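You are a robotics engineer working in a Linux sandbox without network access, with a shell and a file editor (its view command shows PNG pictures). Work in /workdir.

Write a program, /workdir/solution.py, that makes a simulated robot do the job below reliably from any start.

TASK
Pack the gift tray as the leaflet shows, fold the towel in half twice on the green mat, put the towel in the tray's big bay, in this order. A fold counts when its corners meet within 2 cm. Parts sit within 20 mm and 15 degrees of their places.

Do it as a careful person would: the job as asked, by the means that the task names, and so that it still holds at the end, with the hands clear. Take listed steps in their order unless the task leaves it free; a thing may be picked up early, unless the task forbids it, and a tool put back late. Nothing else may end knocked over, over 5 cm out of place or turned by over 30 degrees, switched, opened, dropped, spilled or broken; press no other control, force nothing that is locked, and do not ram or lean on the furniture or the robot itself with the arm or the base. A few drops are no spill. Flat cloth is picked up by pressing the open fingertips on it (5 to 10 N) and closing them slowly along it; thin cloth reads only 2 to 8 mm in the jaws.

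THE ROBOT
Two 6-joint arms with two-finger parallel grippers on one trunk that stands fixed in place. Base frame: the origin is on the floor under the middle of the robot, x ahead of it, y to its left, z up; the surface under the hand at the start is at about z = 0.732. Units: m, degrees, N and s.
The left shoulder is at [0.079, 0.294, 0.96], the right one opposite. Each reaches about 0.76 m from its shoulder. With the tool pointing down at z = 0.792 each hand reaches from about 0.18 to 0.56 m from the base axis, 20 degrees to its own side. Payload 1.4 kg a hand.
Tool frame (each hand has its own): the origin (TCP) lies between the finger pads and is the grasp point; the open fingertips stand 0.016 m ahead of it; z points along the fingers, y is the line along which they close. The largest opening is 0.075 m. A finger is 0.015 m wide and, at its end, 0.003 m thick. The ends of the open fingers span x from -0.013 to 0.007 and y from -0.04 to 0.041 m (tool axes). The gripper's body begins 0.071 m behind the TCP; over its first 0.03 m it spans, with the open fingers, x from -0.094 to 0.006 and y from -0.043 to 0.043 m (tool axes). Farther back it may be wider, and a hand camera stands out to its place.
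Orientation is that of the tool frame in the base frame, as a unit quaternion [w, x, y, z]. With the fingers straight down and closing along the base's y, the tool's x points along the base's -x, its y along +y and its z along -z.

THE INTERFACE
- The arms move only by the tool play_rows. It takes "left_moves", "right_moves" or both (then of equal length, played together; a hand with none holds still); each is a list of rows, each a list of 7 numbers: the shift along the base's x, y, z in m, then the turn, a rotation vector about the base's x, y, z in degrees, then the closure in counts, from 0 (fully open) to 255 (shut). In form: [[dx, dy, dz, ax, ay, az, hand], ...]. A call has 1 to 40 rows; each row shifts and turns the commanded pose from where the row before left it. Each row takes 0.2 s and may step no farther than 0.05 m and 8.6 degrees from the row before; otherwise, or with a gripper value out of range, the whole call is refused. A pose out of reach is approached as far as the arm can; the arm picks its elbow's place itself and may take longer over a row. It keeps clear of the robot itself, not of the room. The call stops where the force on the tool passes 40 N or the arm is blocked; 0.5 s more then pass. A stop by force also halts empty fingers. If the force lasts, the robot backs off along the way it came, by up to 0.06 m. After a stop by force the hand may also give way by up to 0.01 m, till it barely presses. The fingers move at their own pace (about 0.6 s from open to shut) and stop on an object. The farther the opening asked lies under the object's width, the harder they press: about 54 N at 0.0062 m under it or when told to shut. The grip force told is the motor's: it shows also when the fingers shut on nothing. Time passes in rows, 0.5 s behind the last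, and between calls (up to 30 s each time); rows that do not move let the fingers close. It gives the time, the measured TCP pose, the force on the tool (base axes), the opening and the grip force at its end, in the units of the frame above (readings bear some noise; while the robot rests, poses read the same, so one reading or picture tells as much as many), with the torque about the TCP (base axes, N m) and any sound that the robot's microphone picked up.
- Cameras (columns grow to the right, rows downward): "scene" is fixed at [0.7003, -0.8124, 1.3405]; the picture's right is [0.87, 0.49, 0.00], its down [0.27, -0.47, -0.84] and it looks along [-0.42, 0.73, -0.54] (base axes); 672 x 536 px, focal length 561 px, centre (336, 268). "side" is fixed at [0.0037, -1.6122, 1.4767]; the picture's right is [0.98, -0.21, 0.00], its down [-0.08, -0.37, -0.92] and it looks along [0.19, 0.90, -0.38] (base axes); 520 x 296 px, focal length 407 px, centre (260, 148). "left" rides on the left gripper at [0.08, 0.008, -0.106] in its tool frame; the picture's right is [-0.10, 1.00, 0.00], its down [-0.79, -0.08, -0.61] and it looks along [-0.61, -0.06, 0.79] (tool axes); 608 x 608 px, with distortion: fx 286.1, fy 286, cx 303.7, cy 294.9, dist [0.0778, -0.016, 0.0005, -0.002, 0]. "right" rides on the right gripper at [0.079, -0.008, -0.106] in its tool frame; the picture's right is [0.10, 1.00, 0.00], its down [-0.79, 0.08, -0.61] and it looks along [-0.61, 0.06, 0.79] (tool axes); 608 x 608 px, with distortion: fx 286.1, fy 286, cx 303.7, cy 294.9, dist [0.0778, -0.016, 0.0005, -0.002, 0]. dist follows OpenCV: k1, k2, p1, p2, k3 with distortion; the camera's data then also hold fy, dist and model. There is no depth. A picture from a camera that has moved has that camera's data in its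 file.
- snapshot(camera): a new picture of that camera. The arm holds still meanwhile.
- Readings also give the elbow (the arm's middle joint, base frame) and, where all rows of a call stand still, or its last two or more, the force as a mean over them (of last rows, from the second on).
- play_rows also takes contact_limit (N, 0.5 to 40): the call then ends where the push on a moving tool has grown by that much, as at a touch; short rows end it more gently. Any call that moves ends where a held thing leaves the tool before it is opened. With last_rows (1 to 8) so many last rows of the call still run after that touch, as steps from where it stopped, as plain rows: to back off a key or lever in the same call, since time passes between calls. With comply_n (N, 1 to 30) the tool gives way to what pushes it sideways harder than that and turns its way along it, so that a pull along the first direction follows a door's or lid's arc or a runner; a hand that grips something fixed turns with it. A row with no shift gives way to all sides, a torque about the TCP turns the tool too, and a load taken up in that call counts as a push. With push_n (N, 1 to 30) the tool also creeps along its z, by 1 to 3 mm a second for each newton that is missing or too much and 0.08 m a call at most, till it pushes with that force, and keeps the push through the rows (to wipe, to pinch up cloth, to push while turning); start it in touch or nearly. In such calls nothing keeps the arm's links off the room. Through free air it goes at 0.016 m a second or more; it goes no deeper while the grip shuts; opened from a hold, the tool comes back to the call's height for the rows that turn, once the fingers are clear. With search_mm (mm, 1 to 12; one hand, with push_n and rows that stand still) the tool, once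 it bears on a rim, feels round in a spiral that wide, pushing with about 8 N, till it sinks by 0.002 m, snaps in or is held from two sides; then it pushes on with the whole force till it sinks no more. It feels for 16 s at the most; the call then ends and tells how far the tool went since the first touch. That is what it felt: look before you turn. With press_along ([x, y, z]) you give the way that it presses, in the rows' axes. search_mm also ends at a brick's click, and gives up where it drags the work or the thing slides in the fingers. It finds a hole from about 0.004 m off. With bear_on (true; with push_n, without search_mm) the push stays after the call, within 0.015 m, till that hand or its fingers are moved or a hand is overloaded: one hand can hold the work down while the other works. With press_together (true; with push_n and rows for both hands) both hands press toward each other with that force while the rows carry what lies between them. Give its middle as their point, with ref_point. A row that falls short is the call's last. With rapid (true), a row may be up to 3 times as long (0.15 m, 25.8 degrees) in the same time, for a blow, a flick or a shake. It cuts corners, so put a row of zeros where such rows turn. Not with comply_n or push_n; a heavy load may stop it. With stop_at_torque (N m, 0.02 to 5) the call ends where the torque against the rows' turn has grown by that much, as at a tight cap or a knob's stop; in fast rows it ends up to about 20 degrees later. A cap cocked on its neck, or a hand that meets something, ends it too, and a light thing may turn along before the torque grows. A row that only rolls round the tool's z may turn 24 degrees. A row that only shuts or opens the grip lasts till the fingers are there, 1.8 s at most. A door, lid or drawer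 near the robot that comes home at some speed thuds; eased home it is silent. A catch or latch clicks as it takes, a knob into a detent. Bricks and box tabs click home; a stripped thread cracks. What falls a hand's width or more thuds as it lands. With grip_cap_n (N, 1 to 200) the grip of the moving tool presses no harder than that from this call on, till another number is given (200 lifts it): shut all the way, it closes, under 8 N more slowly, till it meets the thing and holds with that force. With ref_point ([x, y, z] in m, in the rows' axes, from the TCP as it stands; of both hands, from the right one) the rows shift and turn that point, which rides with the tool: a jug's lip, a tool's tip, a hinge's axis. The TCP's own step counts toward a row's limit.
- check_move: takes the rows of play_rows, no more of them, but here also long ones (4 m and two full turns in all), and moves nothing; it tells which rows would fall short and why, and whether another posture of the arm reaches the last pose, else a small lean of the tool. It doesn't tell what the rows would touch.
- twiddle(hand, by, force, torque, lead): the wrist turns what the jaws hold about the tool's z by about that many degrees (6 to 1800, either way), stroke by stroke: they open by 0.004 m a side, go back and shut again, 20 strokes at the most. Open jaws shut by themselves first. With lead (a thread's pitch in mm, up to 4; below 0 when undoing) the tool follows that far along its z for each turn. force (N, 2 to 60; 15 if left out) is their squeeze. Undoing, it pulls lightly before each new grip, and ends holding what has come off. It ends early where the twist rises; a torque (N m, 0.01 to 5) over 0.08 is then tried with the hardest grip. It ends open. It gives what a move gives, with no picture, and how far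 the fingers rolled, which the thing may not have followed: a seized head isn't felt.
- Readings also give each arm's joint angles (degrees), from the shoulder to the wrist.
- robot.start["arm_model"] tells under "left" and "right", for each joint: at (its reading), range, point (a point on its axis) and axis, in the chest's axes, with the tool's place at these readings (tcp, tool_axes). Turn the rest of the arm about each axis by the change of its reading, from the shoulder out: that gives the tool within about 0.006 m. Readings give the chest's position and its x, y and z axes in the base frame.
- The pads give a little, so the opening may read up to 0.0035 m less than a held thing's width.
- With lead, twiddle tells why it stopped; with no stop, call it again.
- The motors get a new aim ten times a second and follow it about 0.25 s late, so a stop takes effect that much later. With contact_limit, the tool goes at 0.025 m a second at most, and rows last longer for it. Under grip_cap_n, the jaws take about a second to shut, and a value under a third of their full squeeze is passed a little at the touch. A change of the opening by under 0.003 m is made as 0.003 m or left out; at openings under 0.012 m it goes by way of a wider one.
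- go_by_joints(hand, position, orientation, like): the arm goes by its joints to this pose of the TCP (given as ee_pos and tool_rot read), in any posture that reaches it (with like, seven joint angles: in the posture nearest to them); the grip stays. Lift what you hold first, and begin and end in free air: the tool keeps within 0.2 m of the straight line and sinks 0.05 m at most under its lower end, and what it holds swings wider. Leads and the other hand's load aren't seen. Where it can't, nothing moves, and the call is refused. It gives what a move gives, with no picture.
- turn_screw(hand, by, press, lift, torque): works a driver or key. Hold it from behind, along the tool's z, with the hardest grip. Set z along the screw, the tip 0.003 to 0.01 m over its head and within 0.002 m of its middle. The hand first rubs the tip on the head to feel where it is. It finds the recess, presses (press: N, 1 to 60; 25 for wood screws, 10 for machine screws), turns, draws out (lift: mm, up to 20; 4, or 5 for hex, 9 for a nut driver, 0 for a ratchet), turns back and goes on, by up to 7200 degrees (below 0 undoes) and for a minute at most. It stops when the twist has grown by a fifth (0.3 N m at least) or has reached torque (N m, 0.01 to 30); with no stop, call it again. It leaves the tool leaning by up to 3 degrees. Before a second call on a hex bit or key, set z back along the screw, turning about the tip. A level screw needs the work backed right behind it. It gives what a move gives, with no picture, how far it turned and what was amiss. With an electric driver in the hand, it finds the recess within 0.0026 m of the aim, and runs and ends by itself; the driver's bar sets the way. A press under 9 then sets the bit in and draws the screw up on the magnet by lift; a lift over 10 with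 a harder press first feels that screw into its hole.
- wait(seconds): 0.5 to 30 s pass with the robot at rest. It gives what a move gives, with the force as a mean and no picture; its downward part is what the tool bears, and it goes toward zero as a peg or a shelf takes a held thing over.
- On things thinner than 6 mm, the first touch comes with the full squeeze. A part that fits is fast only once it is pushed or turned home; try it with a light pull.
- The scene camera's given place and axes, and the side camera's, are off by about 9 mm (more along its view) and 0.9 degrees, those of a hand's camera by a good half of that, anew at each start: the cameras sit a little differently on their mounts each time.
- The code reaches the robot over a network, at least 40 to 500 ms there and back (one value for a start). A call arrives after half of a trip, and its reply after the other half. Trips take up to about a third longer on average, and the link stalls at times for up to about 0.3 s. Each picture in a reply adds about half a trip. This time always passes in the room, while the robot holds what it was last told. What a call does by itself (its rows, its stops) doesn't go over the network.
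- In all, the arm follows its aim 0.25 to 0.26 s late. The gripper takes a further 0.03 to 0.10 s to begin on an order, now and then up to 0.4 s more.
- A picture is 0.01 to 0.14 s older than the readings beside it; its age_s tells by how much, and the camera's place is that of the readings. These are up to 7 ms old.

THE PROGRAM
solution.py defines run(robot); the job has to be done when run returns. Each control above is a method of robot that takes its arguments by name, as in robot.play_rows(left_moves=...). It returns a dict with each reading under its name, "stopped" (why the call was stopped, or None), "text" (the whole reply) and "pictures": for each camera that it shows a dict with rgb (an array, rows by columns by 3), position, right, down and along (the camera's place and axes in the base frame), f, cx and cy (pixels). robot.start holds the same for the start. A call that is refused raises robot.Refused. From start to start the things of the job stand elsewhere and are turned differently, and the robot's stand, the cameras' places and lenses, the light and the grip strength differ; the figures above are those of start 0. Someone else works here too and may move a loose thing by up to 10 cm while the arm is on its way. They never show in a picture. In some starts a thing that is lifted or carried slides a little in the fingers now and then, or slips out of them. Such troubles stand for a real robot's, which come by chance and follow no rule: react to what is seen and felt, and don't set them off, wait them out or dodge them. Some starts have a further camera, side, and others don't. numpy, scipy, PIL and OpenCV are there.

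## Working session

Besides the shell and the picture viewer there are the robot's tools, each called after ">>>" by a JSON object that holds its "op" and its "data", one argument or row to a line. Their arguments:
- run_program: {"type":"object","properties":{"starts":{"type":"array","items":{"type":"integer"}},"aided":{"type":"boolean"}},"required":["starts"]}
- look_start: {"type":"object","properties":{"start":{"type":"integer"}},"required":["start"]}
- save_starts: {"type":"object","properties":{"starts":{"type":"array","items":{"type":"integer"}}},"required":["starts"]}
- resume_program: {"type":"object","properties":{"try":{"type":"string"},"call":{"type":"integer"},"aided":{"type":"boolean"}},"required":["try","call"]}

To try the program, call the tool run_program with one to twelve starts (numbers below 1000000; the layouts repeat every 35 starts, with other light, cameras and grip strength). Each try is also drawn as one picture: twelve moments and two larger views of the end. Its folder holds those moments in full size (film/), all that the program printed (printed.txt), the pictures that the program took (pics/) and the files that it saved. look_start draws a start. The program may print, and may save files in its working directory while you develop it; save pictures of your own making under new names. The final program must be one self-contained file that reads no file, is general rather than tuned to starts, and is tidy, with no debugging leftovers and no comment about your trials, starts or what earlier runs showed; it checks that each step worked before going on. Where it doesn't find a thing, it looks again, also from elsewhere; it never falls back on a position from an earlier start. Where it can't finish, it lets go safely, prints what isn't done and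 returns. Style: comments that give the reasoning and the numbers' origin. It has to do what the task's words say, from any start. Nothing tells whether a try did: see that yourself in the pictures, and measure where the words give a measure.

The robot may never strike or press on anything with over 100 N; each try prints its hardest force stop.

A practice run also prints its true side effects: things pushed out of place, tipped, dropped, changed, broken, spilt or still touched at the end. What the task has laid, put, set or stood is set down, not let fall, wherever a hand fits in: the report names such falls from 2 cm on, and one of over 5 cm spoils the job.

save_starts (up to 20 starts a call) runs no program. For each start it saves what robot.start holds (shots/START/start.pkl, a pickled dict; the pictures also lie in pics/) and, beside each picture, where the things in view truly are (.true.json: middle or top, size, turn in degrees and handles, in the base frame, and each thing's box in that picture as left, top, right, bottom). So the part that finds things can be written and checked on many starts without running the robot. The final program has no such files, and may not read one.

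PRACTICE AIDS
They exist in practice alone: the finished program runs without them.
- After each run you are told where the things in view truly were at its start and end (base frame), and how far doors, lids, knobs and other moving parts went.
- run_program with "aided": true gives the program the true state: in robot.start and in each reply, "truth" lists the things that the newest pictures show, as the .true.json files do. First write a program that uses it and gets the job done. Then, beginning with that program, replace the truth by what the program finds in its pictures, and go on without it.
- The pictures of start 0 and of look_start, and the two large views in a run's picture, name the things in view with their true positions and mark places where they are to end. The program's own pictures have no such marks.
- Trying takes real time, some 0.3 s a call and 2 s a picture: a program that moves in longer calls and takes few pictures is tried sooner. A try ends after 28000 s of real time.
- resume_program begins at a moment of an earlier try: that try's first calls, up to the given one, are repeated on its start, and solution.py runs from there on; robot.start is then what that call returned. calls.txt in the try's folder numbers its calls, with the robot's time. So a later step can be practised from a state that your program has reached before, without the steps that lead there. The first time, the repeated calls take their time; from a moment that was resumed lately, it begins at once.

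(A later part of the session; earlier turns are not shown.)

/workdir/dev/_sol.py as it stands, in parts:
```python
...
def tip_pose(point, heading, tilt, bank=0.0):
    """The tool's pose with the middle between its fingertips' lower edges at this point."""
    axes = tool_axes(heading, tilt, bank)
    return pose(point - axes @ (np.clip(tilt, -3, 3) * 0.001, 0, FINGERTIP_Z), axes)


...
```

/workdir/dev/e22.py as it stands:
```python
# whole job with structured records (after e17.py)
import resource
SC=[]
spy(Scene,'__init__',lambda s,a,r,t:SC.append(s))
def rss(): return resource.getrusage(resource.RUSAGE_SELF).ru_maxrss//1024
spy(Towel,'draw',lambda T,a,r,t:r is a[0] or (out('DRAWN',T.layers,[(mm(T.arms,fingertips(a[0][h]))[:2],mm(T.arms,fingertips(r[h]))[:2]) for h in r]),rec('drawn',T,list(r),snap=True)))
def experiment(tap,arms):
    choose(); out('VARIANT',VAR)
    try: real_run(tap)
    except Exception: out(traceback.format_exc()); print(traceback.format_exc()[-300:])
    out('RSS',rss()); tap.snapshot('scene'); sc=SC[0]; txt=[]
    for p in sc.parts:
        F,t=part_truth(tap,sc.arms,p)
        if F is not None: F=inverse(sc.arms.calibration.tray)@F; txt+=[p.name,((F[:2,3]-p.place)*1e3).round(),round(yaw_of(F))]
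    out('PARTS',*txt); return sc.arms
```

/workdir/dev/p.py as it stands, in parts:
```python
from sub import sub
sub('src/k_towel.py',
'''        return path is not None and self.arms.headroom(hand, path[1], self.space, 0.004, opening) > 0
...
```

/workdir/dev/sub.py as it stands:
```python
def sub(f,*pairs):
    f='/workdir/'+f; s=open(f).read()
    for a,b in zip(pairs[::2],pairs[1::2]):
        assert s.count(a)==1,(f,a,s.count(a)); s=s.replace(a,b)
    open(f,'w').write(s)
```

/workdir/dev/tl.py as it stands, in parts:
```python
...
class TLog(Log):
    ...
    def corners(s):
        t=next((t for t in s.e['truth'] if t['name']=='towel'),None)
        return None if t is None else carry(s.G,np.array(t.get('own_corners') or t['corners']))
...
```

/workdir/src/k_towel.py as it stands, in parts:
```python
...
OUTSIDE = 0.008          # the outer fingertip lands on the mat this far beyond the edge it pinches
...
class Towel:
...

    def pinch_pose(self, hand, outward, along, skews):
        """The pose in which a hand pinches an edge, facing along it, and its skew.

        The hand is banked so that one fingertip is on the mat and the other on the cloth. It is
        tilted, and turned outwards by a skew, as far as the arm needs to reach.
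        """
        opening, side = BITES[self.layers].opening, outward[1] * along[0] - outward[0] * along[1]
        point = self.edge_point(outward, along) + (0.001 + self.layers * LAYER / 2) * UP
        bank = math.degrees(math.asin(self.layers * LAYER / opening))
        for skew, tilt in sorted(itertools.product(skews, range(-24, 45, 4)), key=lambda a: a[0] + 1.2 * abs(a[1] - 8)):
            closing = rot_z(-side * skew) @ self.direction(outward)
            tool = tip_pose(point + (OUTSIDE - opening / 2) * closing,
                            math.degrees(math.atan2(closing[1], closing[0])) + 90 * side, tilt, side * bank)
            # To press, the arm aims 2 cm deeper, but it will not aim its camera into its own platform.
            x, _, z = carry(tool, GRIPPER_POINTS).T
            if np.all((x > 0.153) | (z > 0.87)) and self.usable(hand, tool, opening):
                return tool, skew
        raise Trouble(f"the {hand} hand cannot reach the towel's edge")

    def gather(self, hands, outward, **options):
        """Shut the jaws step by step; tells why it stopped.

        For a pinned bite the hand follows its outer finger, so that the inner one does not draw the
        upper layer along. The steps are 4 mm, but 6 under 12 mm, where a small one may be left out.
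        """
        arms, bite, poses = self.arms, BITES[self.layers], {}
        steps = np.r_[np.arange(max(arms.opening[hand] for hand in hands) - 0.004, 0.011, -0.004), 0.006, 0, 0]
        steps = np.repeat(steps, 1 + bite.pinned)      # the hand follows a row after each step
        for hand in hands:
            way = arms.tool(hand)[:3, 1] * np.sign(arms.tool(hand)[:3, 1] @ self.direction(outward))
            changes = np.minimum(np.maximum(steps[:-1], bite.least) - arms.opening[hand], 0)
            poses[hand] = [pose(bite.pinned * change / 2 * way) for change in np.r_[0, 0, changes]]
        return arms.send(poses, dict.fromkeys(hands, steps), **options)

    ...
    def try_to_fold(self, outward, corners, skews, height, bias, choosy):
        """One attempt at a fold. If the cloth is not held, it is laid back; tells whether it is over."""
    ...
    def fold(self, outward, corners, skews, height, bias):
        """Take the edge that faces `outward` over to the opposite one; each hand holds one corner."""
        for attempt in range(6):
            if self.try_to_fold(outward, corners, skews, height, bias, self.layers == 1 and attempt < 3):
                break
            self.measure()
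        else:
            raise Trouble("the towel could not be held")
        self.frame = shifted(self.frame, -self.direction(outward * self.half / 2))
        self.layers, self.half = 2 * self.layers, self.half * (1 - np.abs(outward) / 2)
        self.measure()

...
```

```bash
cd /workdir/dev; python3 - <<'E'
from sub import sub
sub('src/k_towel.py',
'''def pinch_pose(self, hand, outward, along, skews):''','''def pinch_pose(self, hand, outward, along, skews, beyond=0.0):''',
'''tool = tip_pose(point + (OUTSIDE - opening / 2) * closing,''','''tool = tip_pose(point + (beyond + OUTSIDE - opening / 2) * closing,''',
'''    def gather(self, hands''','''    def has_spare_reach(self, outward, corners, skews):
        """Whether an edge could be pinched once more, although each pinch draws it up to 25 mm outwards."""
        with contextlib.suppress(Trouble):
            return all(self.pinch_pose(hand, outward, along, skews, 0.025) for hand, along in corners.items())
        return False

    def gather(self, hands''',
'''            if self.try_to_fold(outward, corners, skews, height, bias, self.layers == 1 and attempt < 3):''',
'''            choosy = self.layers == 1 and attempt < 3 and self.has_spare_reach(outward, corners, skews)
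            if self.try_to_fold(outward, corners, skews, height, bias, choosy):''')
E
python3 t_dry2.py 0 2 21 | cut -c1-200; cd ..; python3 dev/build.py aid.py spy.py e12.py e17.py e22.py; (nohup sh -c 'while true; do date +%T; free -m | sed -n 2p; ps -eo rss,comm --sort=-rss | sed -n 2,10p | tr "\n" " "; echo; sleep 10; done' > /tmp/mem.txt 2>&1 &)
```

```text
0 [345. -65.] Pr t24 s10 Pl t24 s0 Pr t8 s0 Pl t8 s0 pull [50.  4.] ['t9 b-4', 't6 b8'] 0.1s rb14 t8 J159 lb15 t8 J136 Pl t8 s0 pull [-36. 176.] ['t-2 b-7'] 0.0s lb-14 t0 J57 stow t0 [ 40.  33. 119.  
2 [395. -15.] Pr t28 s25 Pl t8 s0 pull [0. 0.] ['t28 b5', 't8 b-5'] 0.0s rb9 t8 J156 lb15 t8 J146 Pl t8 s0 pull [-28. 137.] ['t-2 b-7'] 0.0s lb-14 t4 J62 stow t4 [ 41.  33. 120.  18.  84.  37.] ok 65 
21 [495. -15.] Pr t39 s40 Pl t39 s25 Pr t44 s30 Pl t39 s15 pull [0. 0.] ['t44 b4', 't39 b-4'] 0.0s rb8 t8 J134 lb13 t8 J131 Pl t8 s0 pull [-39. 186.] ['t7 b-8'] 0.0s lb-14 t8 J59 stow t8 [39. 46. 93. 
```

>>> {"op": "run_program", "data": {
  "starts": [0,8,11,34,3,33,1,2],
  "aided": true
}}

```text
start 0: the program ran to its end; ended at 700 s after 370 calls; force stops 0; side effects: none; picture: runs/042_start0/film.png
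truly, at the start (base frame, m): blue left-foot slide middle [0.274, 0.331, 0.761], turned 97.0 degrees; blue right-foot slide middle [0.293, 0.206, 0.761], turned -92.0 degrees; soap bar middle [0.548, 0.342, 0.743], turned 80.0 degrees; nail brush middle [0.415, 0.308, 0.743], turned -90.0 degrees; bubble bath middle [0.653, 0.123, 0.766], turned -3.0 degrees; towel middle [0.345, -0.064, 0.735], its own corners [[0.22, -0.267, 0.735], [0.482, -0.251, 0.736], [0.464, 0.131, 0.735], [0.202, 0.115, 0.735]], 100% lying open; green mat top [0.345, -0.065, 0.732], turned -90.0 degrees; tray's big bay top [0.345, -0.4, 0.735], turned -90.0 degrees; leaflet middle [0.66, -0.153, 0.863], turned -82.0 degrees; gift tray middle [0.345, -0.49, 0.748], turned -90.0 degrees
truly, at the end (base frame, m): blue left-foot slide middle [0.316, -0.541, 0.766], turned -91.0 degrees; blue right-foot slide middle [0.317, -0.623, 0.766], turned -92.0 degrees; soap bar middle [0.448, -0.535, 0.748], turned -90.0 degrees; nail brush middle [0.446, -0.595, 0.748], turned 90.0 degrees; towel middle [0.353, -0.393, 0.748], its own corners [[0.436, -0.45, 0.738], [0.447, -0.455, 0.743], [0.441, -0.465, 0.748], [0.434, -0.465, 0.757]], 27% lying open; green mat top [0.345, -0.065, 0.732], turned -90.0 degrees; tray's big bay top [0.345, -0.4, 0.735], turned -90.0 degrees; gift tray middle [0.345, -0.49, 0.748], turned -90.0 degrees; small grey right-foot slide middle [0.405, -0.767, 0.761], turned 93.0 degrees

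start 8: the program ran to its end; ended at 674 s after 378 calls; force stops 0; side effects: none; picture: runs/042_start8/film.png
truly, at the start (base frame, m): blue left-foot slide middle [0.284, 0.321, 0.761], turned 87.0 degrees; blue right-foot slide middle [0.272, 0.201, 0.761], turned -81.0 degrees; soap bar middle [0.454, 0.225, 0.743], turned -102.0 degrees; nail brush middle [0.459, 0.33, 0.743], turned 126.0 degrees; bubble bath middle [0.559, 0.279, 0.766], turned -118.0 degrees; towel middle [0.345, -0.064, 0.735], its own corners [[0.22, -0.267, 0.735], [0.482, -0.251, 0.736], [0.464, 0.131, 0.735], [0.202, 0.115, 0.735]], 100% lying open; green mat top [0.345, -0.065, 0.732], turned -90.0 degrees; tray's big bay top [0.345, -0.4, 0.735], turned -90.0 degrees; leaflet middle [0.652, -0.179, 0.863], turned -94.0 degrees
truly, at the end (base frame, m): blue left-foot slide middle [0.314, -0.54, 0.766], turned -89.0 degrees; blue right-foot slide middle [0.314, -0.624, 0.766], turned -90.0 degrees; soap bar middle [0.447, -0.537, 0.748], turned 90.0 degrees; nail brush middle [0.446, -0.598, 0.748], turned -89.0 degrees; bubble bath middle [0.448, -0.649, 0.771], turned 92.0 degrees; towel middle [0.351, -0.398, 0.748], its own corners [[0.436, -0.46, 0.738], [0.448, -0.456, 0.742], [0.443, -0.459, 0.749], [0.435, -0.469, 0.756]], 27% lying open; green mat top [0.345, -0.065, 0.732], turned -90.0 degrees; tray's big bay top [0.345, -0.4, 0.735], turned -90.0 degrees; gift tray middle [0.345, -0.49, 0.748], turned -90.0 degrees; small grey right-foot slide middle [0.405, -0.767, 0.761], turned 93.0 degrees

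start 11: the program ran to its end; ended at 934 s after 404 calls; force stops 0; side effects: none; picture: runs/042_start11/film.png
truly, at the start (base frame, m): blue left-foot slide middle [0.257, 0.421, 0.761], turned 81.0 degrees; blue right-foot slide middle [0.264, 0.292, 0.761], turned -89.0 degrees; soap bar middle [0.614, 0.186, 0.743], turned -132.0 degrees; nail brush middle [0.473, 0.488, 0.743], turned 85.0 degrees; bubble bath middle [0.472, 0.283, 0.766], turned 113.0 degrees; towel middle [0.345, 0.036, 0.735], its own corners [[0.22, -0.167, 0.735], [0.482, -0.151, 0.736], [0.464, 0.231, 0.735], [0.202, 0.215, 0.735]], 100% lying open; green mat top [0.345, 0.035, 0.732], turned -90.0 degrees; tray's big bay top [0.345, -0.3, 0.735], turned -90.0 degrees; leaflet middle [0.634, -0.143, 0.863], turned -97.0 degrees; gift tray middle [0.345, -0.39, 0.748], turned -90.0 degrees
truly, at the end (base frame, m): blue left-foot slide middle [0.312, -0.44, 0.766], turned -90.0 degrees; blue right-foot slide middle [0.316, -0.524, 0.766], turned -93.0 degrees; soap bar middle [0.448, -0.428, 0.748], turned 89.0 degrees; nail brush middle [0.446, -0.499, 0.748], turned -91.0 degrees; bubble bath middle [0.447, -0.551, 0.771], turned -6.0 degrees; towel middle [0.353, -0.297, 0.747], its own corners [[0.437, -0.367, 0.738], [0.45, -0.354, 0.741], [0.445, -0.355, 0.749], [0.434, -0.37, 0.754]], 25% lying open; green mat top [0.345, 0.035, 0.732], turned -90.0 degrees; tray's big bay top [0.345, -0.299, 0.735], turned -90.0 degrees; gift tray middle [0.345, -0.389, 0.748], turned -90.0 degrees; small grey right-foot slide middle [0.405, -0.667, 0.761], turned 93.0 degrees

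start 34: the program ran to its end; ended at 862 s after 409 calls; force stops 0; side effects: none; picture: runs/042_start34/film.png
truly, at the start (base frame, m): blue left-foot slide middle [0.303, 0.414, 0.761], turned 122.0 degrees; blue right-foot slide middle [0.256, 0.241, 0.761], turned -93.0 degrees; soap bar middle [0.559, 0.107, 0.743], turned -62.0 degrees; nail brush middle [0.562, 0.425, 0.743], turned -52.0 degrees; bubble bath middle [0.486, 0.342, 0.766], turned -27.0 degrees; towel middle [0.345, -0.014, 0.735], its own corners [[0.22, -0.217, 0.735], [0.482, -0.201, 0.736], [0.464, 0.181, 0.735], [0.202, 0.165, 0.735]], 100% lying open; green mat top [0.345, -0.015, 0.732], turned -90.0 degrees; tray's big bay top [0.345, -0.35, 0.735], turned -90.0 degrees
truly, at the end (base frame, m): blue left-foot slide middle [0.314, -0.49, 0.766], turned -90.0 degrees; blue right-foot slide middle [0.315, -0.575, 0.766], turned -92.0 degrees; soap bar middle [0.447, -0.485, 0.748], turned -90.0 degrees; nail brush middle [0.446, -0.545, 0.748], turned 90.0 degrees; bubble bath middle [0.446, -0.595, 0.771], turned -157.0 degrees; towel middle [0.352, -0.346, 0.748], its own corners [[0.439, -0.404, 0.738], [0.448, -0.401, 0.742], [0.443, -0.41, 0.749], [0.431, -0.423, 0.753]], 28% lying open; green mat top [0.345, -0.015, 0.732], turned -90.0 degrees; tray's big bay top [0.344, -0.35, 0.735], turned -90.0 degrees; gift tray middle [0.344, -0.44, 0.748], turned -90.0 degrees; small grey right-foot slide middle [0.405, -0.717, 0.761], turned 93.0 degrees; leaflet middle [0.638, -0.316, 0.863], turned -87.0 degrees

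start 3: the program ran to its end; ended at 699 s after 375 calls; force stops 0; side effects: none; picture: runs/042_start3/film.png
truly, at the start (base frame, m): blue left-foot slide middle [0.287, 0.516, 0.761], turned 84.0 degrees; blue right-foot slide middle [0.262, 0.394, 0.761], turned -97.0 degrees; soap bar middle [0.451, 0.461, 0.743], turned -72.0 degrees; nail brush middle [0.482, 0.544, 0.743], turned 82.0 degrees; bubble bath middle [0.586, 0.332, 0.766], turned 44.0 degrees; towel middle [0.345, 0.136, 0.735], its own corners [[0.22, -0.067, 0.735], [0.482, -0.051, 0.736], [0.464, 0.331, 0.735], [0.202, 0.315, 0.735]], 100% lying open; green mat top [0.345, 0.135, 0.732], turned -90.0 degrees; tray's big bay top [0.345, -0.2, 0.735], turned -90.0 degrees; gift tray middle [0.345, -0.29, 0.748], turned -90.0 degrees; leaflet middle [0.669, 0.038, 0.863], turned -99.0 degrees
truly, at the end (base frame, m): blue left-foot slide middle [0.313, -0.34, 0.766], turned -91.0 degrees; blue right-foot slide middle [0.315, -0.421, 0.766], turned -92.0 degrees; soap bar middle [0.448, -0.326, 0.748], turned 90.0 degrees; nail brush middle [0.444, -0.399, 0.748], turned -90.0 degrees; bubble bath middle [0.448, -0.448, 0.771], turned -82.0 degrees; towel middle [0.351, -0.204, 0.748], its own corners [[0.441, -0.26, 0.738], [0.451, -0.258, 0.743], [0.443, -0.264, 0.748], [0.441, -0.264, 0.755]], 26% lying open; green mat top [0.345, 0.135, 0.732], turned -90.0 degrees; tray's big bay top [0.345, -0.198, 0.735], turned -90.0 degrees; gift tray middle [0.345, -0.288, 0.748], turned -90.0 degrees; small grey right-foot slide middle [0.405, -0.567, 0.761], turned 93.0 degrees; yellow tie head middle [0.289, -0.701, 0.737], turned -101.0 degrees; small yellow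 left-foot slide middle [0.402, -0.756, 0.762], turned 90.0 degrees

start 33: the program ran to its end; ended at 407 s after 223 calls; force stops 0; side effects: none; picture: runs/042_start33/film.png
truly, at the start (base frame, m): blue left-foot slide middle [0.29, 0.541, 0.761], turned 73.0 degrees; blue right-foot slide middle [0.291, 0.409, 0.761], turned -99.0 degrees; soap bar middle [0.463, 0.465, 0.743], turned -29.0 degrees; nail brush middle [0.443, 0.558, 0.743], turned 134.0 degrees; bubble bath middle [0.607, 0.301, 0.766], turned 58.0 degrees; towel middle [0.345, 0.136, 0.735], its own corners [[0.22, -0.067, 0.735], [0.482, -0.051, 0.736], [0.464, 0.331, 0.735], [0.202, 0.315, 0.735]], 100% lying open; green mat top [0.345, 0.135, 0.732], turned -90.0 degrees; tray's big bay top [0.345, -0.2, 0.735], turned -90.0 degrees; gift tray middle [0.345, -0.29, 0.748], turned -90.0 degrees
truly, at the end (base frame, m): blue left-foot slide middle [0.312, -0.34, 0.766], turned -89.0 degrees; blue right-foot slide middle [0.342, 0.134, 0.768], turned -70.0 degrees; soap bar middle [0.463, 0.465, 0.743], turned -29.0 degrees; nail brush middle [0.443, 0.558, 0.743], turned 134.0 degrees; bubble bath middle [0.607, 0.301, 0.766], turned 58.0 degrees; towel middle [0.345, 0.136, 0.735], its own corners [[0.22, -0.067, 0.735], [0.482, -0.051, 0.736], [0.464, 0.331, 0.735], [0.202, 0.315, 0.735]], 100% lying open; green mat top [0.345, 0.135, 0.732], turned -90.0 degrees; tray's big bay top [0.345, -0.2, 0.735], turned -90.0 degrees; gift tray middle [0.345, -0.29, 0.748], turned -90.0 degrees; leaflet middle [0.653, -0.16, 0.863], turned -83.0 degrees
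Stopped because the right arm finds no free way. Not done: packing the right slide, packing the soap, packing the brush, packing the bottle, checking the tray, the first fold, the second fold, putting the towel in the big bay.

start 1: the program ran to its end; ended at 947 s after 413 calls; force stops 0; side effects: none; picture: runs/042_start1/film.png
truly, at the start (base frame, m): blue left-foot slide middle [0.313, 0.315, 0.761], turned -104.0 degrees; blue right-foot slide middle [0.316, 0.193, 0.761], turned -96.0 degrees; soap bar middle [0.708, 0.071, 0.743], turned -62.0 degrees; nail brush middle [0.464, 0.221, 0.743], turned 149.0 degrees; bubble bath middle [0.557, 0.224, 0.766], turned -27.0 degrees; towel middle [0.395, -0.064, 0.735], its own corners [[0.27, -0.267, 0.735], [0.532, -0.251, 0.736], [0.514, 0.131, 0.735], [0.252, 0.115, 0.735]], 100% lying open; green mat top [0.395, -0.065, 0.732], turned -90.0 degrees; tray's big bay top [0.395, -0.4, 0.735], turned -90.0 degrees; gift tray middle [0.395, -0.49, 0.748], turned -90.0 degrees; leaflet middle [0.718, -0.291, 0.863], turned -101.0 degrees
truly, at the end (base frame, m): blue left-foot slide middle [0.366, -0.539, 0.766], turned -91.0 degrees; blue right-foot slide middle [0.366, -0.62, 0.766], turned -88.0 degrees; soap bar middle [0.497, -0.526, 0.748], turned -91.0 degrees; nail brush middle [0.497, -0.596, 0.748], turned 89.0 degrees; bubble bath middle [0.498, -0.65, 0.771], turned -152.0 degrees; towel middle [0.403, -0.401, 0.748], its own corners [[0.492, -0.465, 0.738], [0.503, -0.454, 0.743], [0.496, -0.46, 0.749], [0.487, -0.466, 0.758]], 26% lying open; green mat top [0.395, -0.065, 0.732], turned -90.0 degrees; tray's big bay top [0.395, -0.398, 0.735], turned -90.0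 degrees; gift tray middle [0.395, -0.488, 0.748], turned -90.0 degrees

start 2: the program ran to its end; ended at 801 s after 390 calls; force stops 0; side effects: none; picture: runs/042_start2/film.png
truly, at the start (base frame, m): blue left-foot slide middle [0.411, 0.398, 0.761], turned -91.0 degrees; blue right-foot slide middle [0.313, 0.289, 0.761], turned 97.0 degrees; soap bar middle [0.608, 0.268, 0.743], turned -153.0 degrees; nail brush middle [0.447, 0.243, 0.743], turned -88.0 degrees; bubble bath middle [0.596, 0.179, 0.766], turned -93.0 degrees; towel middle [0.395, -0.014, 0.735], its own corners [[0.27, -0.217, 0.735], [0.532, -0.201, 0.736], [0.514, 0.181, 0.735], [0.252, 0.165, 0.735]], 100% lying open; green mat top [0.395, -0.015, 0.732], turned -90.0 degrees; tray's big bay top [0.395, -0.35, 0.735], turned -90.0 degrees
truly, at the end (base frame, m): blue left-foot slide middle [0.363, -0.492, 0.766], turned -92.0 degrees; blue right-foot slide middle [0.366, -0.575, 0.766], turned -92.0 degrees; soap bar middle [0.497, -0.486, 0.748], turned 90.0 degrees; nail brush middle [0.496, -0.546, 0.748], turned 90.0 degrees; bubble bath middle [0.497, -0.596, 0.771], turned 177.0 degrees; towel middle [0.4, -0.355, 0.748], its own corners [[0.49, -0.408, 0.738], [0.502, -0.409, 0.743], [0.497, -0.411, 0.749], [0.491, -0.413, 0.755]], 26% lying open; green mat top [0.395, -0.015, 0.732], turned -90.0 degrees; tray's big bay top [0.395, -0.35, 0.735], turned -90.0 degrees; gift tray middle [0.395, -0.44, 0.748], turned -90.0 degrees; small grey right-foot slide middle [0.455, -0.717, 0.761], turned 93.0 degrees; leaflet middle [0.675, -0.299, 0.863], turned -91.0 degrees
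```

```bash
cd /workdir; for d in runs/042*; do echo == $d; grep -E '^(F1|F2|FS|!|DRAWN|PARTS|RSS|FAILED|LOSE|SLID)' $d/out.txt | cut -c1-200; done; cd dev; python3 rc.py 123 042 | cut -c1-330; awk '/^Mem/{if($3>m)m=$3}END{print "max used",m}' /tmp/mem.txt
```

```text
== runs/042_start0
SLID right slide (354,-68,766|-0 t5) err [ 2  0 -9] yaw 0 truetilt 2 q1.09 s0.86 w 0.0325
SLID right slide (336,-71,772|-1 t4) err [0 1 0] yaw 1 truetilt 2 q0.82 s0.96 w 0.0329
SLID soap (348,-68,771|-0 t3) err [-1 -1  1] yaw 0 truetilt 3 q0.64 s0.95 w 0.0592
F1 [-5. -9.] [ -8. -13.]
DRAWN 2 [([-106.6, 166.3], [-146.5, 322.1])]
F2 [[-4, -6], [-10, -5], [0, 0]] 11
FS [[11, -5], [5, -15], [-2, -15]] 16
RSS 795
PARTS left slide [1. 1.] -1 right slide [2. 5.] -2 soap [ 1. -4.] -90 brush [-1.  3.] 90 bottle [-1.  5.] -102
== runs/042_start1
SLID left slide (400,-18,756|0 t2) err [  7   1 -12] yaw -0 truetilt 1 q1.02 s0.99 w 0.0314
SLID left slide (361,-540,792|0 t1) err [ 5 -1 -6] yaw 1 truetilt 2 q0.91 s0.94 w 0.0314
SLID left slide (358,-543,780|-0 t3) err [ 2 -1 -2] yaw 1 truetilt 2 q0.90 s0.94 w 0.0314
SLID right slide (400,-15,769|-1 t3) err [  2   1 -10] yaw 1 truetilt 1 q1.11 s0.92 w 0.0329
SLID right slide (397,-23,760|-3 t3) err [ 6 -2 -7] yaw -2 truetilt 1 q1.05 s0.96 w 0.0314
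SLID right slide (361,-622,820|-0 t4) err [ 2 -3 -4] yaw -1 truetilt 3 q0.86 s0.93 w 0.0314
!PINCH FAILED 1 [0.044, 0.0444] None corners [[137.9, -185.0], [121.6, 196.2]]
F1 [ 3. -7.] [ -4. -13.]
DRAWN 2 [([-95.7, 167.0], [-133.9, 335.3])]
F2 [[4, -6], [2, -6], [6, -4]] 7
FS [[11, 11], [4, 5], [-5, -1]] 20
RSS 684
PARTS left slide [1. 2.] -1 right slide [1. 7.] 2 soap [0. 4.] -91 brush [0. 1.] 89 bottle [1. 0.] -152
== runs/042_start11
SLID left slide (310,30,846|80 t14) err [-2 -6 -1] yaw -0 truetilt 18 q1.16 s0.75 w 0.0316
SLID right slide (345,41,762|20 t5) err [  2   1 -11] yaw 1 truetilt 2 q1.17 s0.84 w 0.0335
SLID soap (603,189,760|49 t1) err [1 1 0] yaw 1 truetilt 1 q0.94 s0.88 w 0.0592
!PINCH FAILED 1 [0.0446, 0.044] None corners [[138.4, -185.4], [122.9, 196.8]]
DRAWN 1 [([135.6, -150.7], [154.0, -152.1]), ([121.3, 159.7], [138.2, 163.8])]
F1 [-2. -3.] [15. -6.]
DRAWN 2 [([-50.6, 169.1], [-64.1, 230.5])]
F2 [[-1, -2], [7, -4], [-3, -1]] 10
FS [[13, 13], [8, 12], [-3, -3]] 23
RSS 727
PARTS left slide [-3.  1.] 0 right slide [1. 3.] -3 soap [1. 2.] 89 brush [-1. -2.] -91 bottle [-1. -1.] -6
== runs/042_start2
SLID left slide (404,-14,787|1 t5) err [ 2 -2 -2] yaw -0 truetilt 1 q1.01 s0.97 w 0.0317
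LOSE brush [0.45  0.242 0.742]
FAILED approach brush
F1 [-4. -8.] [  0. -12.]
DRAWN 2 [([-93.9, 165.7], [-123.6, 295.1])]
F2 [[-5, -6], [-8, -4], [-7, -5]] 9
FS [[12, -1], [7, -3], [1, -5]] 12
RSS 693
PARTS left slide [-2.  0.] -2 right slide [1. 3.] -2 soap [ 0. -5.] 90 brush [-1.  2.] 90 bottle [0. 5.] 177
== runs/042_start3
SLID right slide (350,82,758|18 t3) err [  3   1 -18] yaw 1 truetilt 0 q0.98 s0.87 w 0.0326
DRAWN 1 [([128.2, -152.2], [167.5, -150.8]), ([116.2, 162.6], [154.3, 167.1])]
F1 [ -2. -10.] [ -3. -17.]
DRAWN 2 [([-51.5, 165.5], [-57.9, 177.0])]
F2 [[-2, -8], [-6, 1], [-2, -3]] 10
FS [[10, 2], [2, -4], [0, -4]] 12
RSS 761
PARTS left slide [-2.  3.] -1 right slide [-1.  8.] -2 soap [1. 6.] 90 brush [-3. -0.] -90 bottle [0. 4.] -82
== runs/042_start33
LOSE soap [0.467 0.466 0.743]
FAILED approach left slide
LOSE soap [0.468 0.466 0.743]
FAILED approach left slide
SLID left slide (314,95,762|98 t2) err [-2 11 -7] yaw -2 truetilt 1 q0.86 s0.97 w 0.0328
SLID left slide (350,134,772|60 t3) err [  5   6 -13] yaw -3 truetilt 3 q0.96 s0.97 w 0.0328
LOSE left slide [0.343 0.127 0.767]
SLID left slide (341,127,755|61 t4) err [  2   4 -11] yaw -1 truetilt 2 q0.90 s0.98 w 0.0326
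SLID left slide (345,135,765|59 t0) err [ 2  3 -7] yaw -2 truetilt 2 q0.85 s0.97 w 0.0324
SLID left slide (346,135,759|61 t2) err [ 2  4 -7] yaw -2 truetilt 2 q0.97 s0.97 w 0.0331
SLID left slide (318,-335,791|1 t3) err [ 3 -1 -4] yaw -1 truetilt 3 q0.85 s0.95 w 0.0329
SLID right slide (355,140,766|19 t4) err [  1   1 -10] yaw 0 truetilt 1 q0.99 s0.85 w 0.0322
LOSE right slide [0.341 0.137 0.767]
FAILED approach right slide
LOSE right slide [0.336 0.138 0.767]
FAILED approach right slide
LOSE right slide [0.337 0.139 0.767]
RSS 424
PARTS left slide [-4.  3.] 1 right slide [ 26. 563.] 20 soap [ 15. 797.] -29 brush [ -5. 957.] 134 bottle [159. 753.] 58
== runs/042_start34
LOSE left slide [0.331 0.376 0.76 ]
FAILED approach left slide
SLID left slide (345,-11,762|77 t8) err [ 2  5 -7] yaw -2 truetilt 1 q0.84 s0.98 w 0.0318
SLID left slide (319,-487,791|-0 t4) err [ 2  1 -4] yaw -1 truetilt 9 q0.85 s0.95 w 0.0316
SLID left slide (318,-490,778|1 t4) err [ 1  0 -1] yaw -0 truetilt 5 q0.87 s0.94 w 0.0316
SLID right slide (359,-12,766|20 t5) err [  2   1 -11] yaw 1 truetilt 1 q0.83 s0.85 w 0.0328
FAILED approach right slide
SLID right slide (341,-19,767|21 t4) err [-1  2  0] yaw 1 truetilt 6 q0.80 s0.93 w 0.0314
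SLID brush (566,426,757|128 t0) err [ 1  3 -4] yaw 1 truetilt 1 q0.69 s1.00 w 0.0588
DRAWN 1 [([128.9, -158.3], [147.2, -159.8]), ([114.8, 162.9], [133.9, 166.3])]
F1 [ 0. -2.] [  5. -10.]
DRAWN 2 [([-71.8, 168.7], [-90.0, 270.0])]
F2 [[-1, -1], [0, -4], [-6, 3]] 9
FS [[9, 3], [4, -6], [-8, -19]] 28
RSS 712
PARTS left slide [-1.  2.] 0 right slide [0. 3.] -2 soap [ 0. -4.] -90 brush [-1.  3.] 90 bottle [-1.  6.] -157
== runs/042_start8
SLID right slide (347,-62,772|0 t3) err [ 1  3 -5] yaw 1 truetilt 1 q1.11 s0.84 w 0.032
SLID right slide (342,-64,770|0 t2) err [  1   3 -10] yaw 1 truetilt 2 q1.08 s0.84 w 0.032
SLID right slide (335,-66,767|-3 t3) err [ 3  0 -5] yaw -1 truetilt 2 q0.91 s0.99 w 0.0328
DRAWN 1 [([129.5, -152.5], [166.7, -153.7]), ([114.9, 163.4], [154.0, 165.9])]
F1 [-4. -7.] [  4. -12.]
DRAWN 2 [([-49.6, 171.0], [-66.0, 332.1])]
F2 [[-3, -4], [-3, -3], [-6, -1]] 6
FS [[12, 4], [7, 1], [-1, -9]] 18
RSS 1031
PARTS left slide [-1.  2.] 1 right slide [-1.  4.] 0 soap [-0. -6.] 90 brush [-1. -0.] -89 bottle [1. 2.] 92
042_0 r o 32 tries 1 stop 1 tilt 8 bite 24 pz 1 Fz 5 cx 1 w 2.5 G 54 inj 14 seen -1 slide 6 slide2 -3 slide3 10 land 4 z 11 flap -1 res -5 resy -9 cz 12
042_3 r o 32 tries 1 stop 0 tilt 12 bite 22 pz 1 Fz 4 cx 1 w 2.2 G 51 inj 49 seen 37 slide 5 slide2 37 slide3 1 land 1 z 12 flap 2 res -2 resy -10 cz 11
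042_2 r o 32 tries 1 stop 0 tilt 24 bite 19 pz 2 Fz 5 cx 1 w 2.6 G 55 inj 13 seen -2 slide 11 slide2 -0 slide3 0 land -0 z 11 flap 4 res -4 resy -8 cz 11
042_8 r o 32 tries 1 stop 0 tilt 8 bite 22 pz 0 Fz 6 cx 3 w 2.4 G 60 inj 42 seen 30 slide 8 slide2 29 slide3 2 land 2 z 11 flap 4 res -4 resy -7 cz 10
042_1 r o 32 tries 2 stop 0 tilt 8 bite 21 pz 0 Fz 4 cx -2 w 2.6 G 54 inj 20 seen -2 slide -0 slide2 -3 slide3 0 land 10 z 12 flap 7 res 3 resy -7 cz 8
042_34 r o 32 tries 1 stop 0 tilt -12 bite 21 pz 0 Fz 4 cx 1 w 2.2 G 56 inj 27 seen 14 slide 7 slide2 13 slide3 -5 land 5 z 11 flap 10 res 0 resy -2 cz 12
042_11 r o 32 tries 2 stop 0 tilt 8 bite 17 pz 0 Fz 7 cx -3 w 2.5 G 50 inj 40 seen 16 slide 17 slide2 17 slide3 -0 land 9 z 11 flap 11 res -2 resy -3 cz 12
  N 7 o 31.7±0.1(-0.1) tries 1.3±0.5(0.6) stop 0.1±0.3(-0.7) tilt 8.0±9.8(-0.5) bite 20.9±2.1(-0.7) pz 0.7±0.7(-0.4) Fz 5.2±1.1(0.2) cx 0.3±2.1(-0.5) w 2.4±0.2(-0.1) G 54.2±2.9(-0.2) inj 29.4±13.5(0.2) seen 13.2±14.5(0.1) slide 7.7±4.9(0.3) slide2 12.9±14.8(0.1) slide3 1.1±4.2(-0.8) land 4.5±3.7(0.6) z 11.1±0.4(0.2) flap 5.4±4.1
042_34 l o 32 tries 1 stop 0 tilt 8 bite 20 pz 0 Fz 5 cx 2 w 2.4 G 56 inj 29 seen 21 slide 8 slide2 24 slide3 -1 land 8 z 11 flap 4 res 5 resy -10 cz 9
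042_8 l o 32 tries 1 stop 0 tilt 8 bite 20 pz -0 Fz 4 cx 1 w 2.4 G 60 inj 49 seen 39 slide 8 slide2 42 slide3 0 land 9 z 11 flap 5 res 4 resy -12 cz 9
042_11 l o 32 tries 2 stop 0 tilt 8 bite 18 pz 0 Fz 5 cx -3 w 4.7 G 9 inj 46 seen 21 slide 0 slide2 24 slide3 -0 land 21 z 9 flap 6 res 15 resy -6 cz 11
042_2 l o 32 tries 1 stop 0 tilt 8 bite 22 pz 0 Fz 5 cx 1 w 2.2 G 54 inj 9 seen -1 slide 8 slide2 -1 slide3 0 land 10 z 11 flap 10 res 0 resy -12 cz 10
042_3 l o 32 tries 1 stop 0 tilt 8 bite 21 pz 0 Fz 6 cx -1 w 2.6 G 51 inj 53 seen 40 slide 9 slide2 43 slide3 0 land 9 z 11 flap 12 res -3 resy -17 cz 10
042_1 l o 32 tries 2 stop 0 tilt 12 bite 20 pz 0 Fz 5 cx -1 w 2.2 G 54 inj 12 seen -1 slide 1 slide2 0 slide3 0 land 11 z 10 flap 15 res -4 resy -13 cz 12
042_0 l o 32 tries 1 stop 1 tilt 8 bite 21 pz 0 Fz 2 cx 0 w 2.5 G 48 inj 7 seen -2 slide 7 slide2 -1 slide3 1 land 8 z 11 flap 15 res -8 resy -13 cz 10
  N 7 o 31.8±0.1(-0.1) tries 1.3±0.5(0.1) stop 0.1±0.3(0.5) tilt 8.6±1.4(0.5) bite 20.2±1.1(0.5) pz 0.2±0.2(0.4) Fz 4.4±1.0(-0.3) cx 0.2±1.7(-0.3) w 2.7±0.8(-0.3) G 47.3±15.9(0.1) inj 29.2±18.6(-0.5) seen 16.6±17.3(-0.5) slide 5.9±3.4(-0.1) slide2 18.7±18.2(-0.6) slide3 0.0±0.5(0.7) land 10.8±4.4(-0.3) z 10.5±0.5(0.2) flap 9.5±4
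042_0 {} tries 1 tilt -12 ltilt 0 lbank 16 bite 38 cy -17 w 7.4 slide 3 slide2 164 slide3 -2 land 25 z 13 flap3 27 flap2 32 f1y -13 y1 -6 y2 -5 y3 0 dx2 2 dx3 4 x1 -4 x2 -10 x3 0 z3 27 S 11
042_1 {} tries 1 tilt 8 ltilt 0 lbank 15 bite 36 cy -18 w 6.7 slide 3 slide2 182 slide3 -2 land 23 z 13 flap3 29 flap2 31 f1y -13 y1 -6 y2 -6 y3 -4 dx2 3 dx3 3 x1 4 x2 2 x3 6 z3 25 S 7
042_11 {} tries 1 tilt 4 ltilt 4 lbank 15 bite 38 cy -18 w 6.8 slide 5 slide2 76 slide3 -1 land 25 z 15 flap3 27 flap2 30 f1y -6 y1 -2 y2 -4 y3 -1 dx2 -4 dx3 1 x1 -1 x2 7 x3 -3 z3 23 S 10
042_2 {} tries 1 tilt 8 ltilt 8 lbank 15 bite 37 cy -17 w 6.7 slide 3 slide2 142 slide3 -3 land 21 z 13 flap3 29 flap2 28 f1y -12 y1 -6 y2 -4 y3 -5 dx2 2 dx3 3 x1 -5 x2 -8 x3 -7 z3 22 S 9
042_3 {} tries 1 tilt 9 ltilt 8 lbank 15 bite 39 cy -14 w 6.1 slide 3 slide2 26 slide3 -1 land 20 z 15 flap3 24 flap2 20 f1y -17 y1 -8 y2 1 y3 -3 dx2 1 dx3 2 x1 -2 x2 -6 x3 -2 z3 25 S 10
042_34 {} tries 1 tilt 0 ltilt -0 lbank 15 bite 38 cy -15 w 6.4 slide 3 slide2 116 slide3 0 land 26 z 13 flap3 23 flap2 30 f1y -10 y1 -1 y2 -4 y3 3 dx2 1 dx3 -0 x1 -1 x2 0 x3 -6 z3 26 S 9
042_8 {} tries 1 tilt 5 ltilt -0 lbank 16 bite 38 cy -17 w 6.4 slide 3 slide2 177 slide3 0 land 24 z 13 flap3 25 flap2 27 f1y -12 y1 -4 y2 -3 y3 -1 dx2 0 dx3 1 x1 -3 x2 -3 x3 -6 z3 23 S 6
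  N 7 tilt 3.1±6.6(0.2) ltilt 2.8±3.5(0.2) lbank 15.4±0.1(-0.5) bite 37.9±0.8(-0.7) cy -16.4±1.5(-0.7) w 6.6±0.4(0.5) slide 3.3±0.7(0.2) slide2 126.1±53.5(0.4) slide3 -1.3±1.0(-0.9) land 23.3±1.9(-0.3) z 13.6±0.7(-0.4) flap3 26.2±2.2(1.0) flap2 28.2±3.5(0.4) f1y -11.9±3.1(0.1) y1 -4.7±2.3(-0.4) y2 -3.6±2.1(-0.5) y3 -1.6±2.5(-0.8
042_0 o 75 tries 1 stop 0 bite 64 cy 13 w 10.9 flap 57 du1 5 du2 0 du3 -2 dv1 -1 dv2 -5 dv3 -15 u1 11 u2 5 u3 -2 v1 -5 v2 -15 v3 -15 z3 25 S0 11 S 16
042_1 o 75 tries 1 stop 0 bite 63 cy 17 w 11.1 flap 62 du1 5 du2 -2 du3 -9 dv1 7 dv2 3 dv3 -7 u1 11 u2 4 u3 -5 v1 11 v2 5 v3 -1 z3 26 S0 7 S 20
042_11 o 75 tries 1 stop 0 bite 65 cy 18 w 12.1 flap 57 du1 11 du2 4 du3 -4 dv1 14 dv2 5 dv3 -0 u1 13 u2 8 u3 -3 v1 13 v2 12 v3 -3 z3 22 S0 10 S 23
042_2 o 75 tries 1 stop 0 bite 64 cy 18 w 10.6 flap 61 du1 6 du2 3 du3 -4 dv1 4 dv2 5 dv3 2 u1 12 u2 7 u3 1 v1 -1 v2 -3 v3 -5 z3 23 S0 9 S 12
042_3 o 75 tries 1 stop 0 bite 63 cy 19 w 11.2 flap 61 du1 2 du2 3 du3 -3 dv1 4 dv2 2 dv3 -2 u1 10 u2 2 u3 0 v1 2 v2 -4 v3 -4 z3 23 S0 10 S 12
042_34 o 75 tries 1 stop 0 bite 63 cy 16 w 11.6 flap 60 du1 8 du2 0 du3 -5 dv1 4 dv2 -6 dv3 -13 u1 9 u2 4 u3 -8 v1 3 v2 -6 v3 -19 z3 21 S0 9 S 28
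042_8 o 75 tries 1 stop 0 bite 61 cy 19 w 10.8 flap 57 du1 8 du2 4 du3 -2 dv1 7 dv2 4 dv3 -3 u1 12 u2 7 u3 -1 v1 4 v2 1 v3 -9 z3 24 S0 6 S 18
  N 7 o 75.0±0.1(-0.4) bite 63.3±1.1(0.0) cy 17.3±1.9(0.1) w 11.2±0.5(0.6) flap 59.5±2.1(-0.6) du1 6.4±2.7(1.0) du2 1.7±2.2(0.3) du3 -4.1±2.2(0.0) dv1 5.6±4.2(0.7) dv2 1.1±4.3(0.1) dv3 -5.4±6.0(0.1) u1 11.1±1.2(0.5) u2 5.3±2.0(0.8) u3 -2.6±2.9(-0.3) v1 3.9±5.9(0.5) v2 -1.4±7.9(0.5) v3 -8.0±6.2(-0.1) z3 23.4±1.6(-0.4) S0 9.0±1.7(
max used 3095
```

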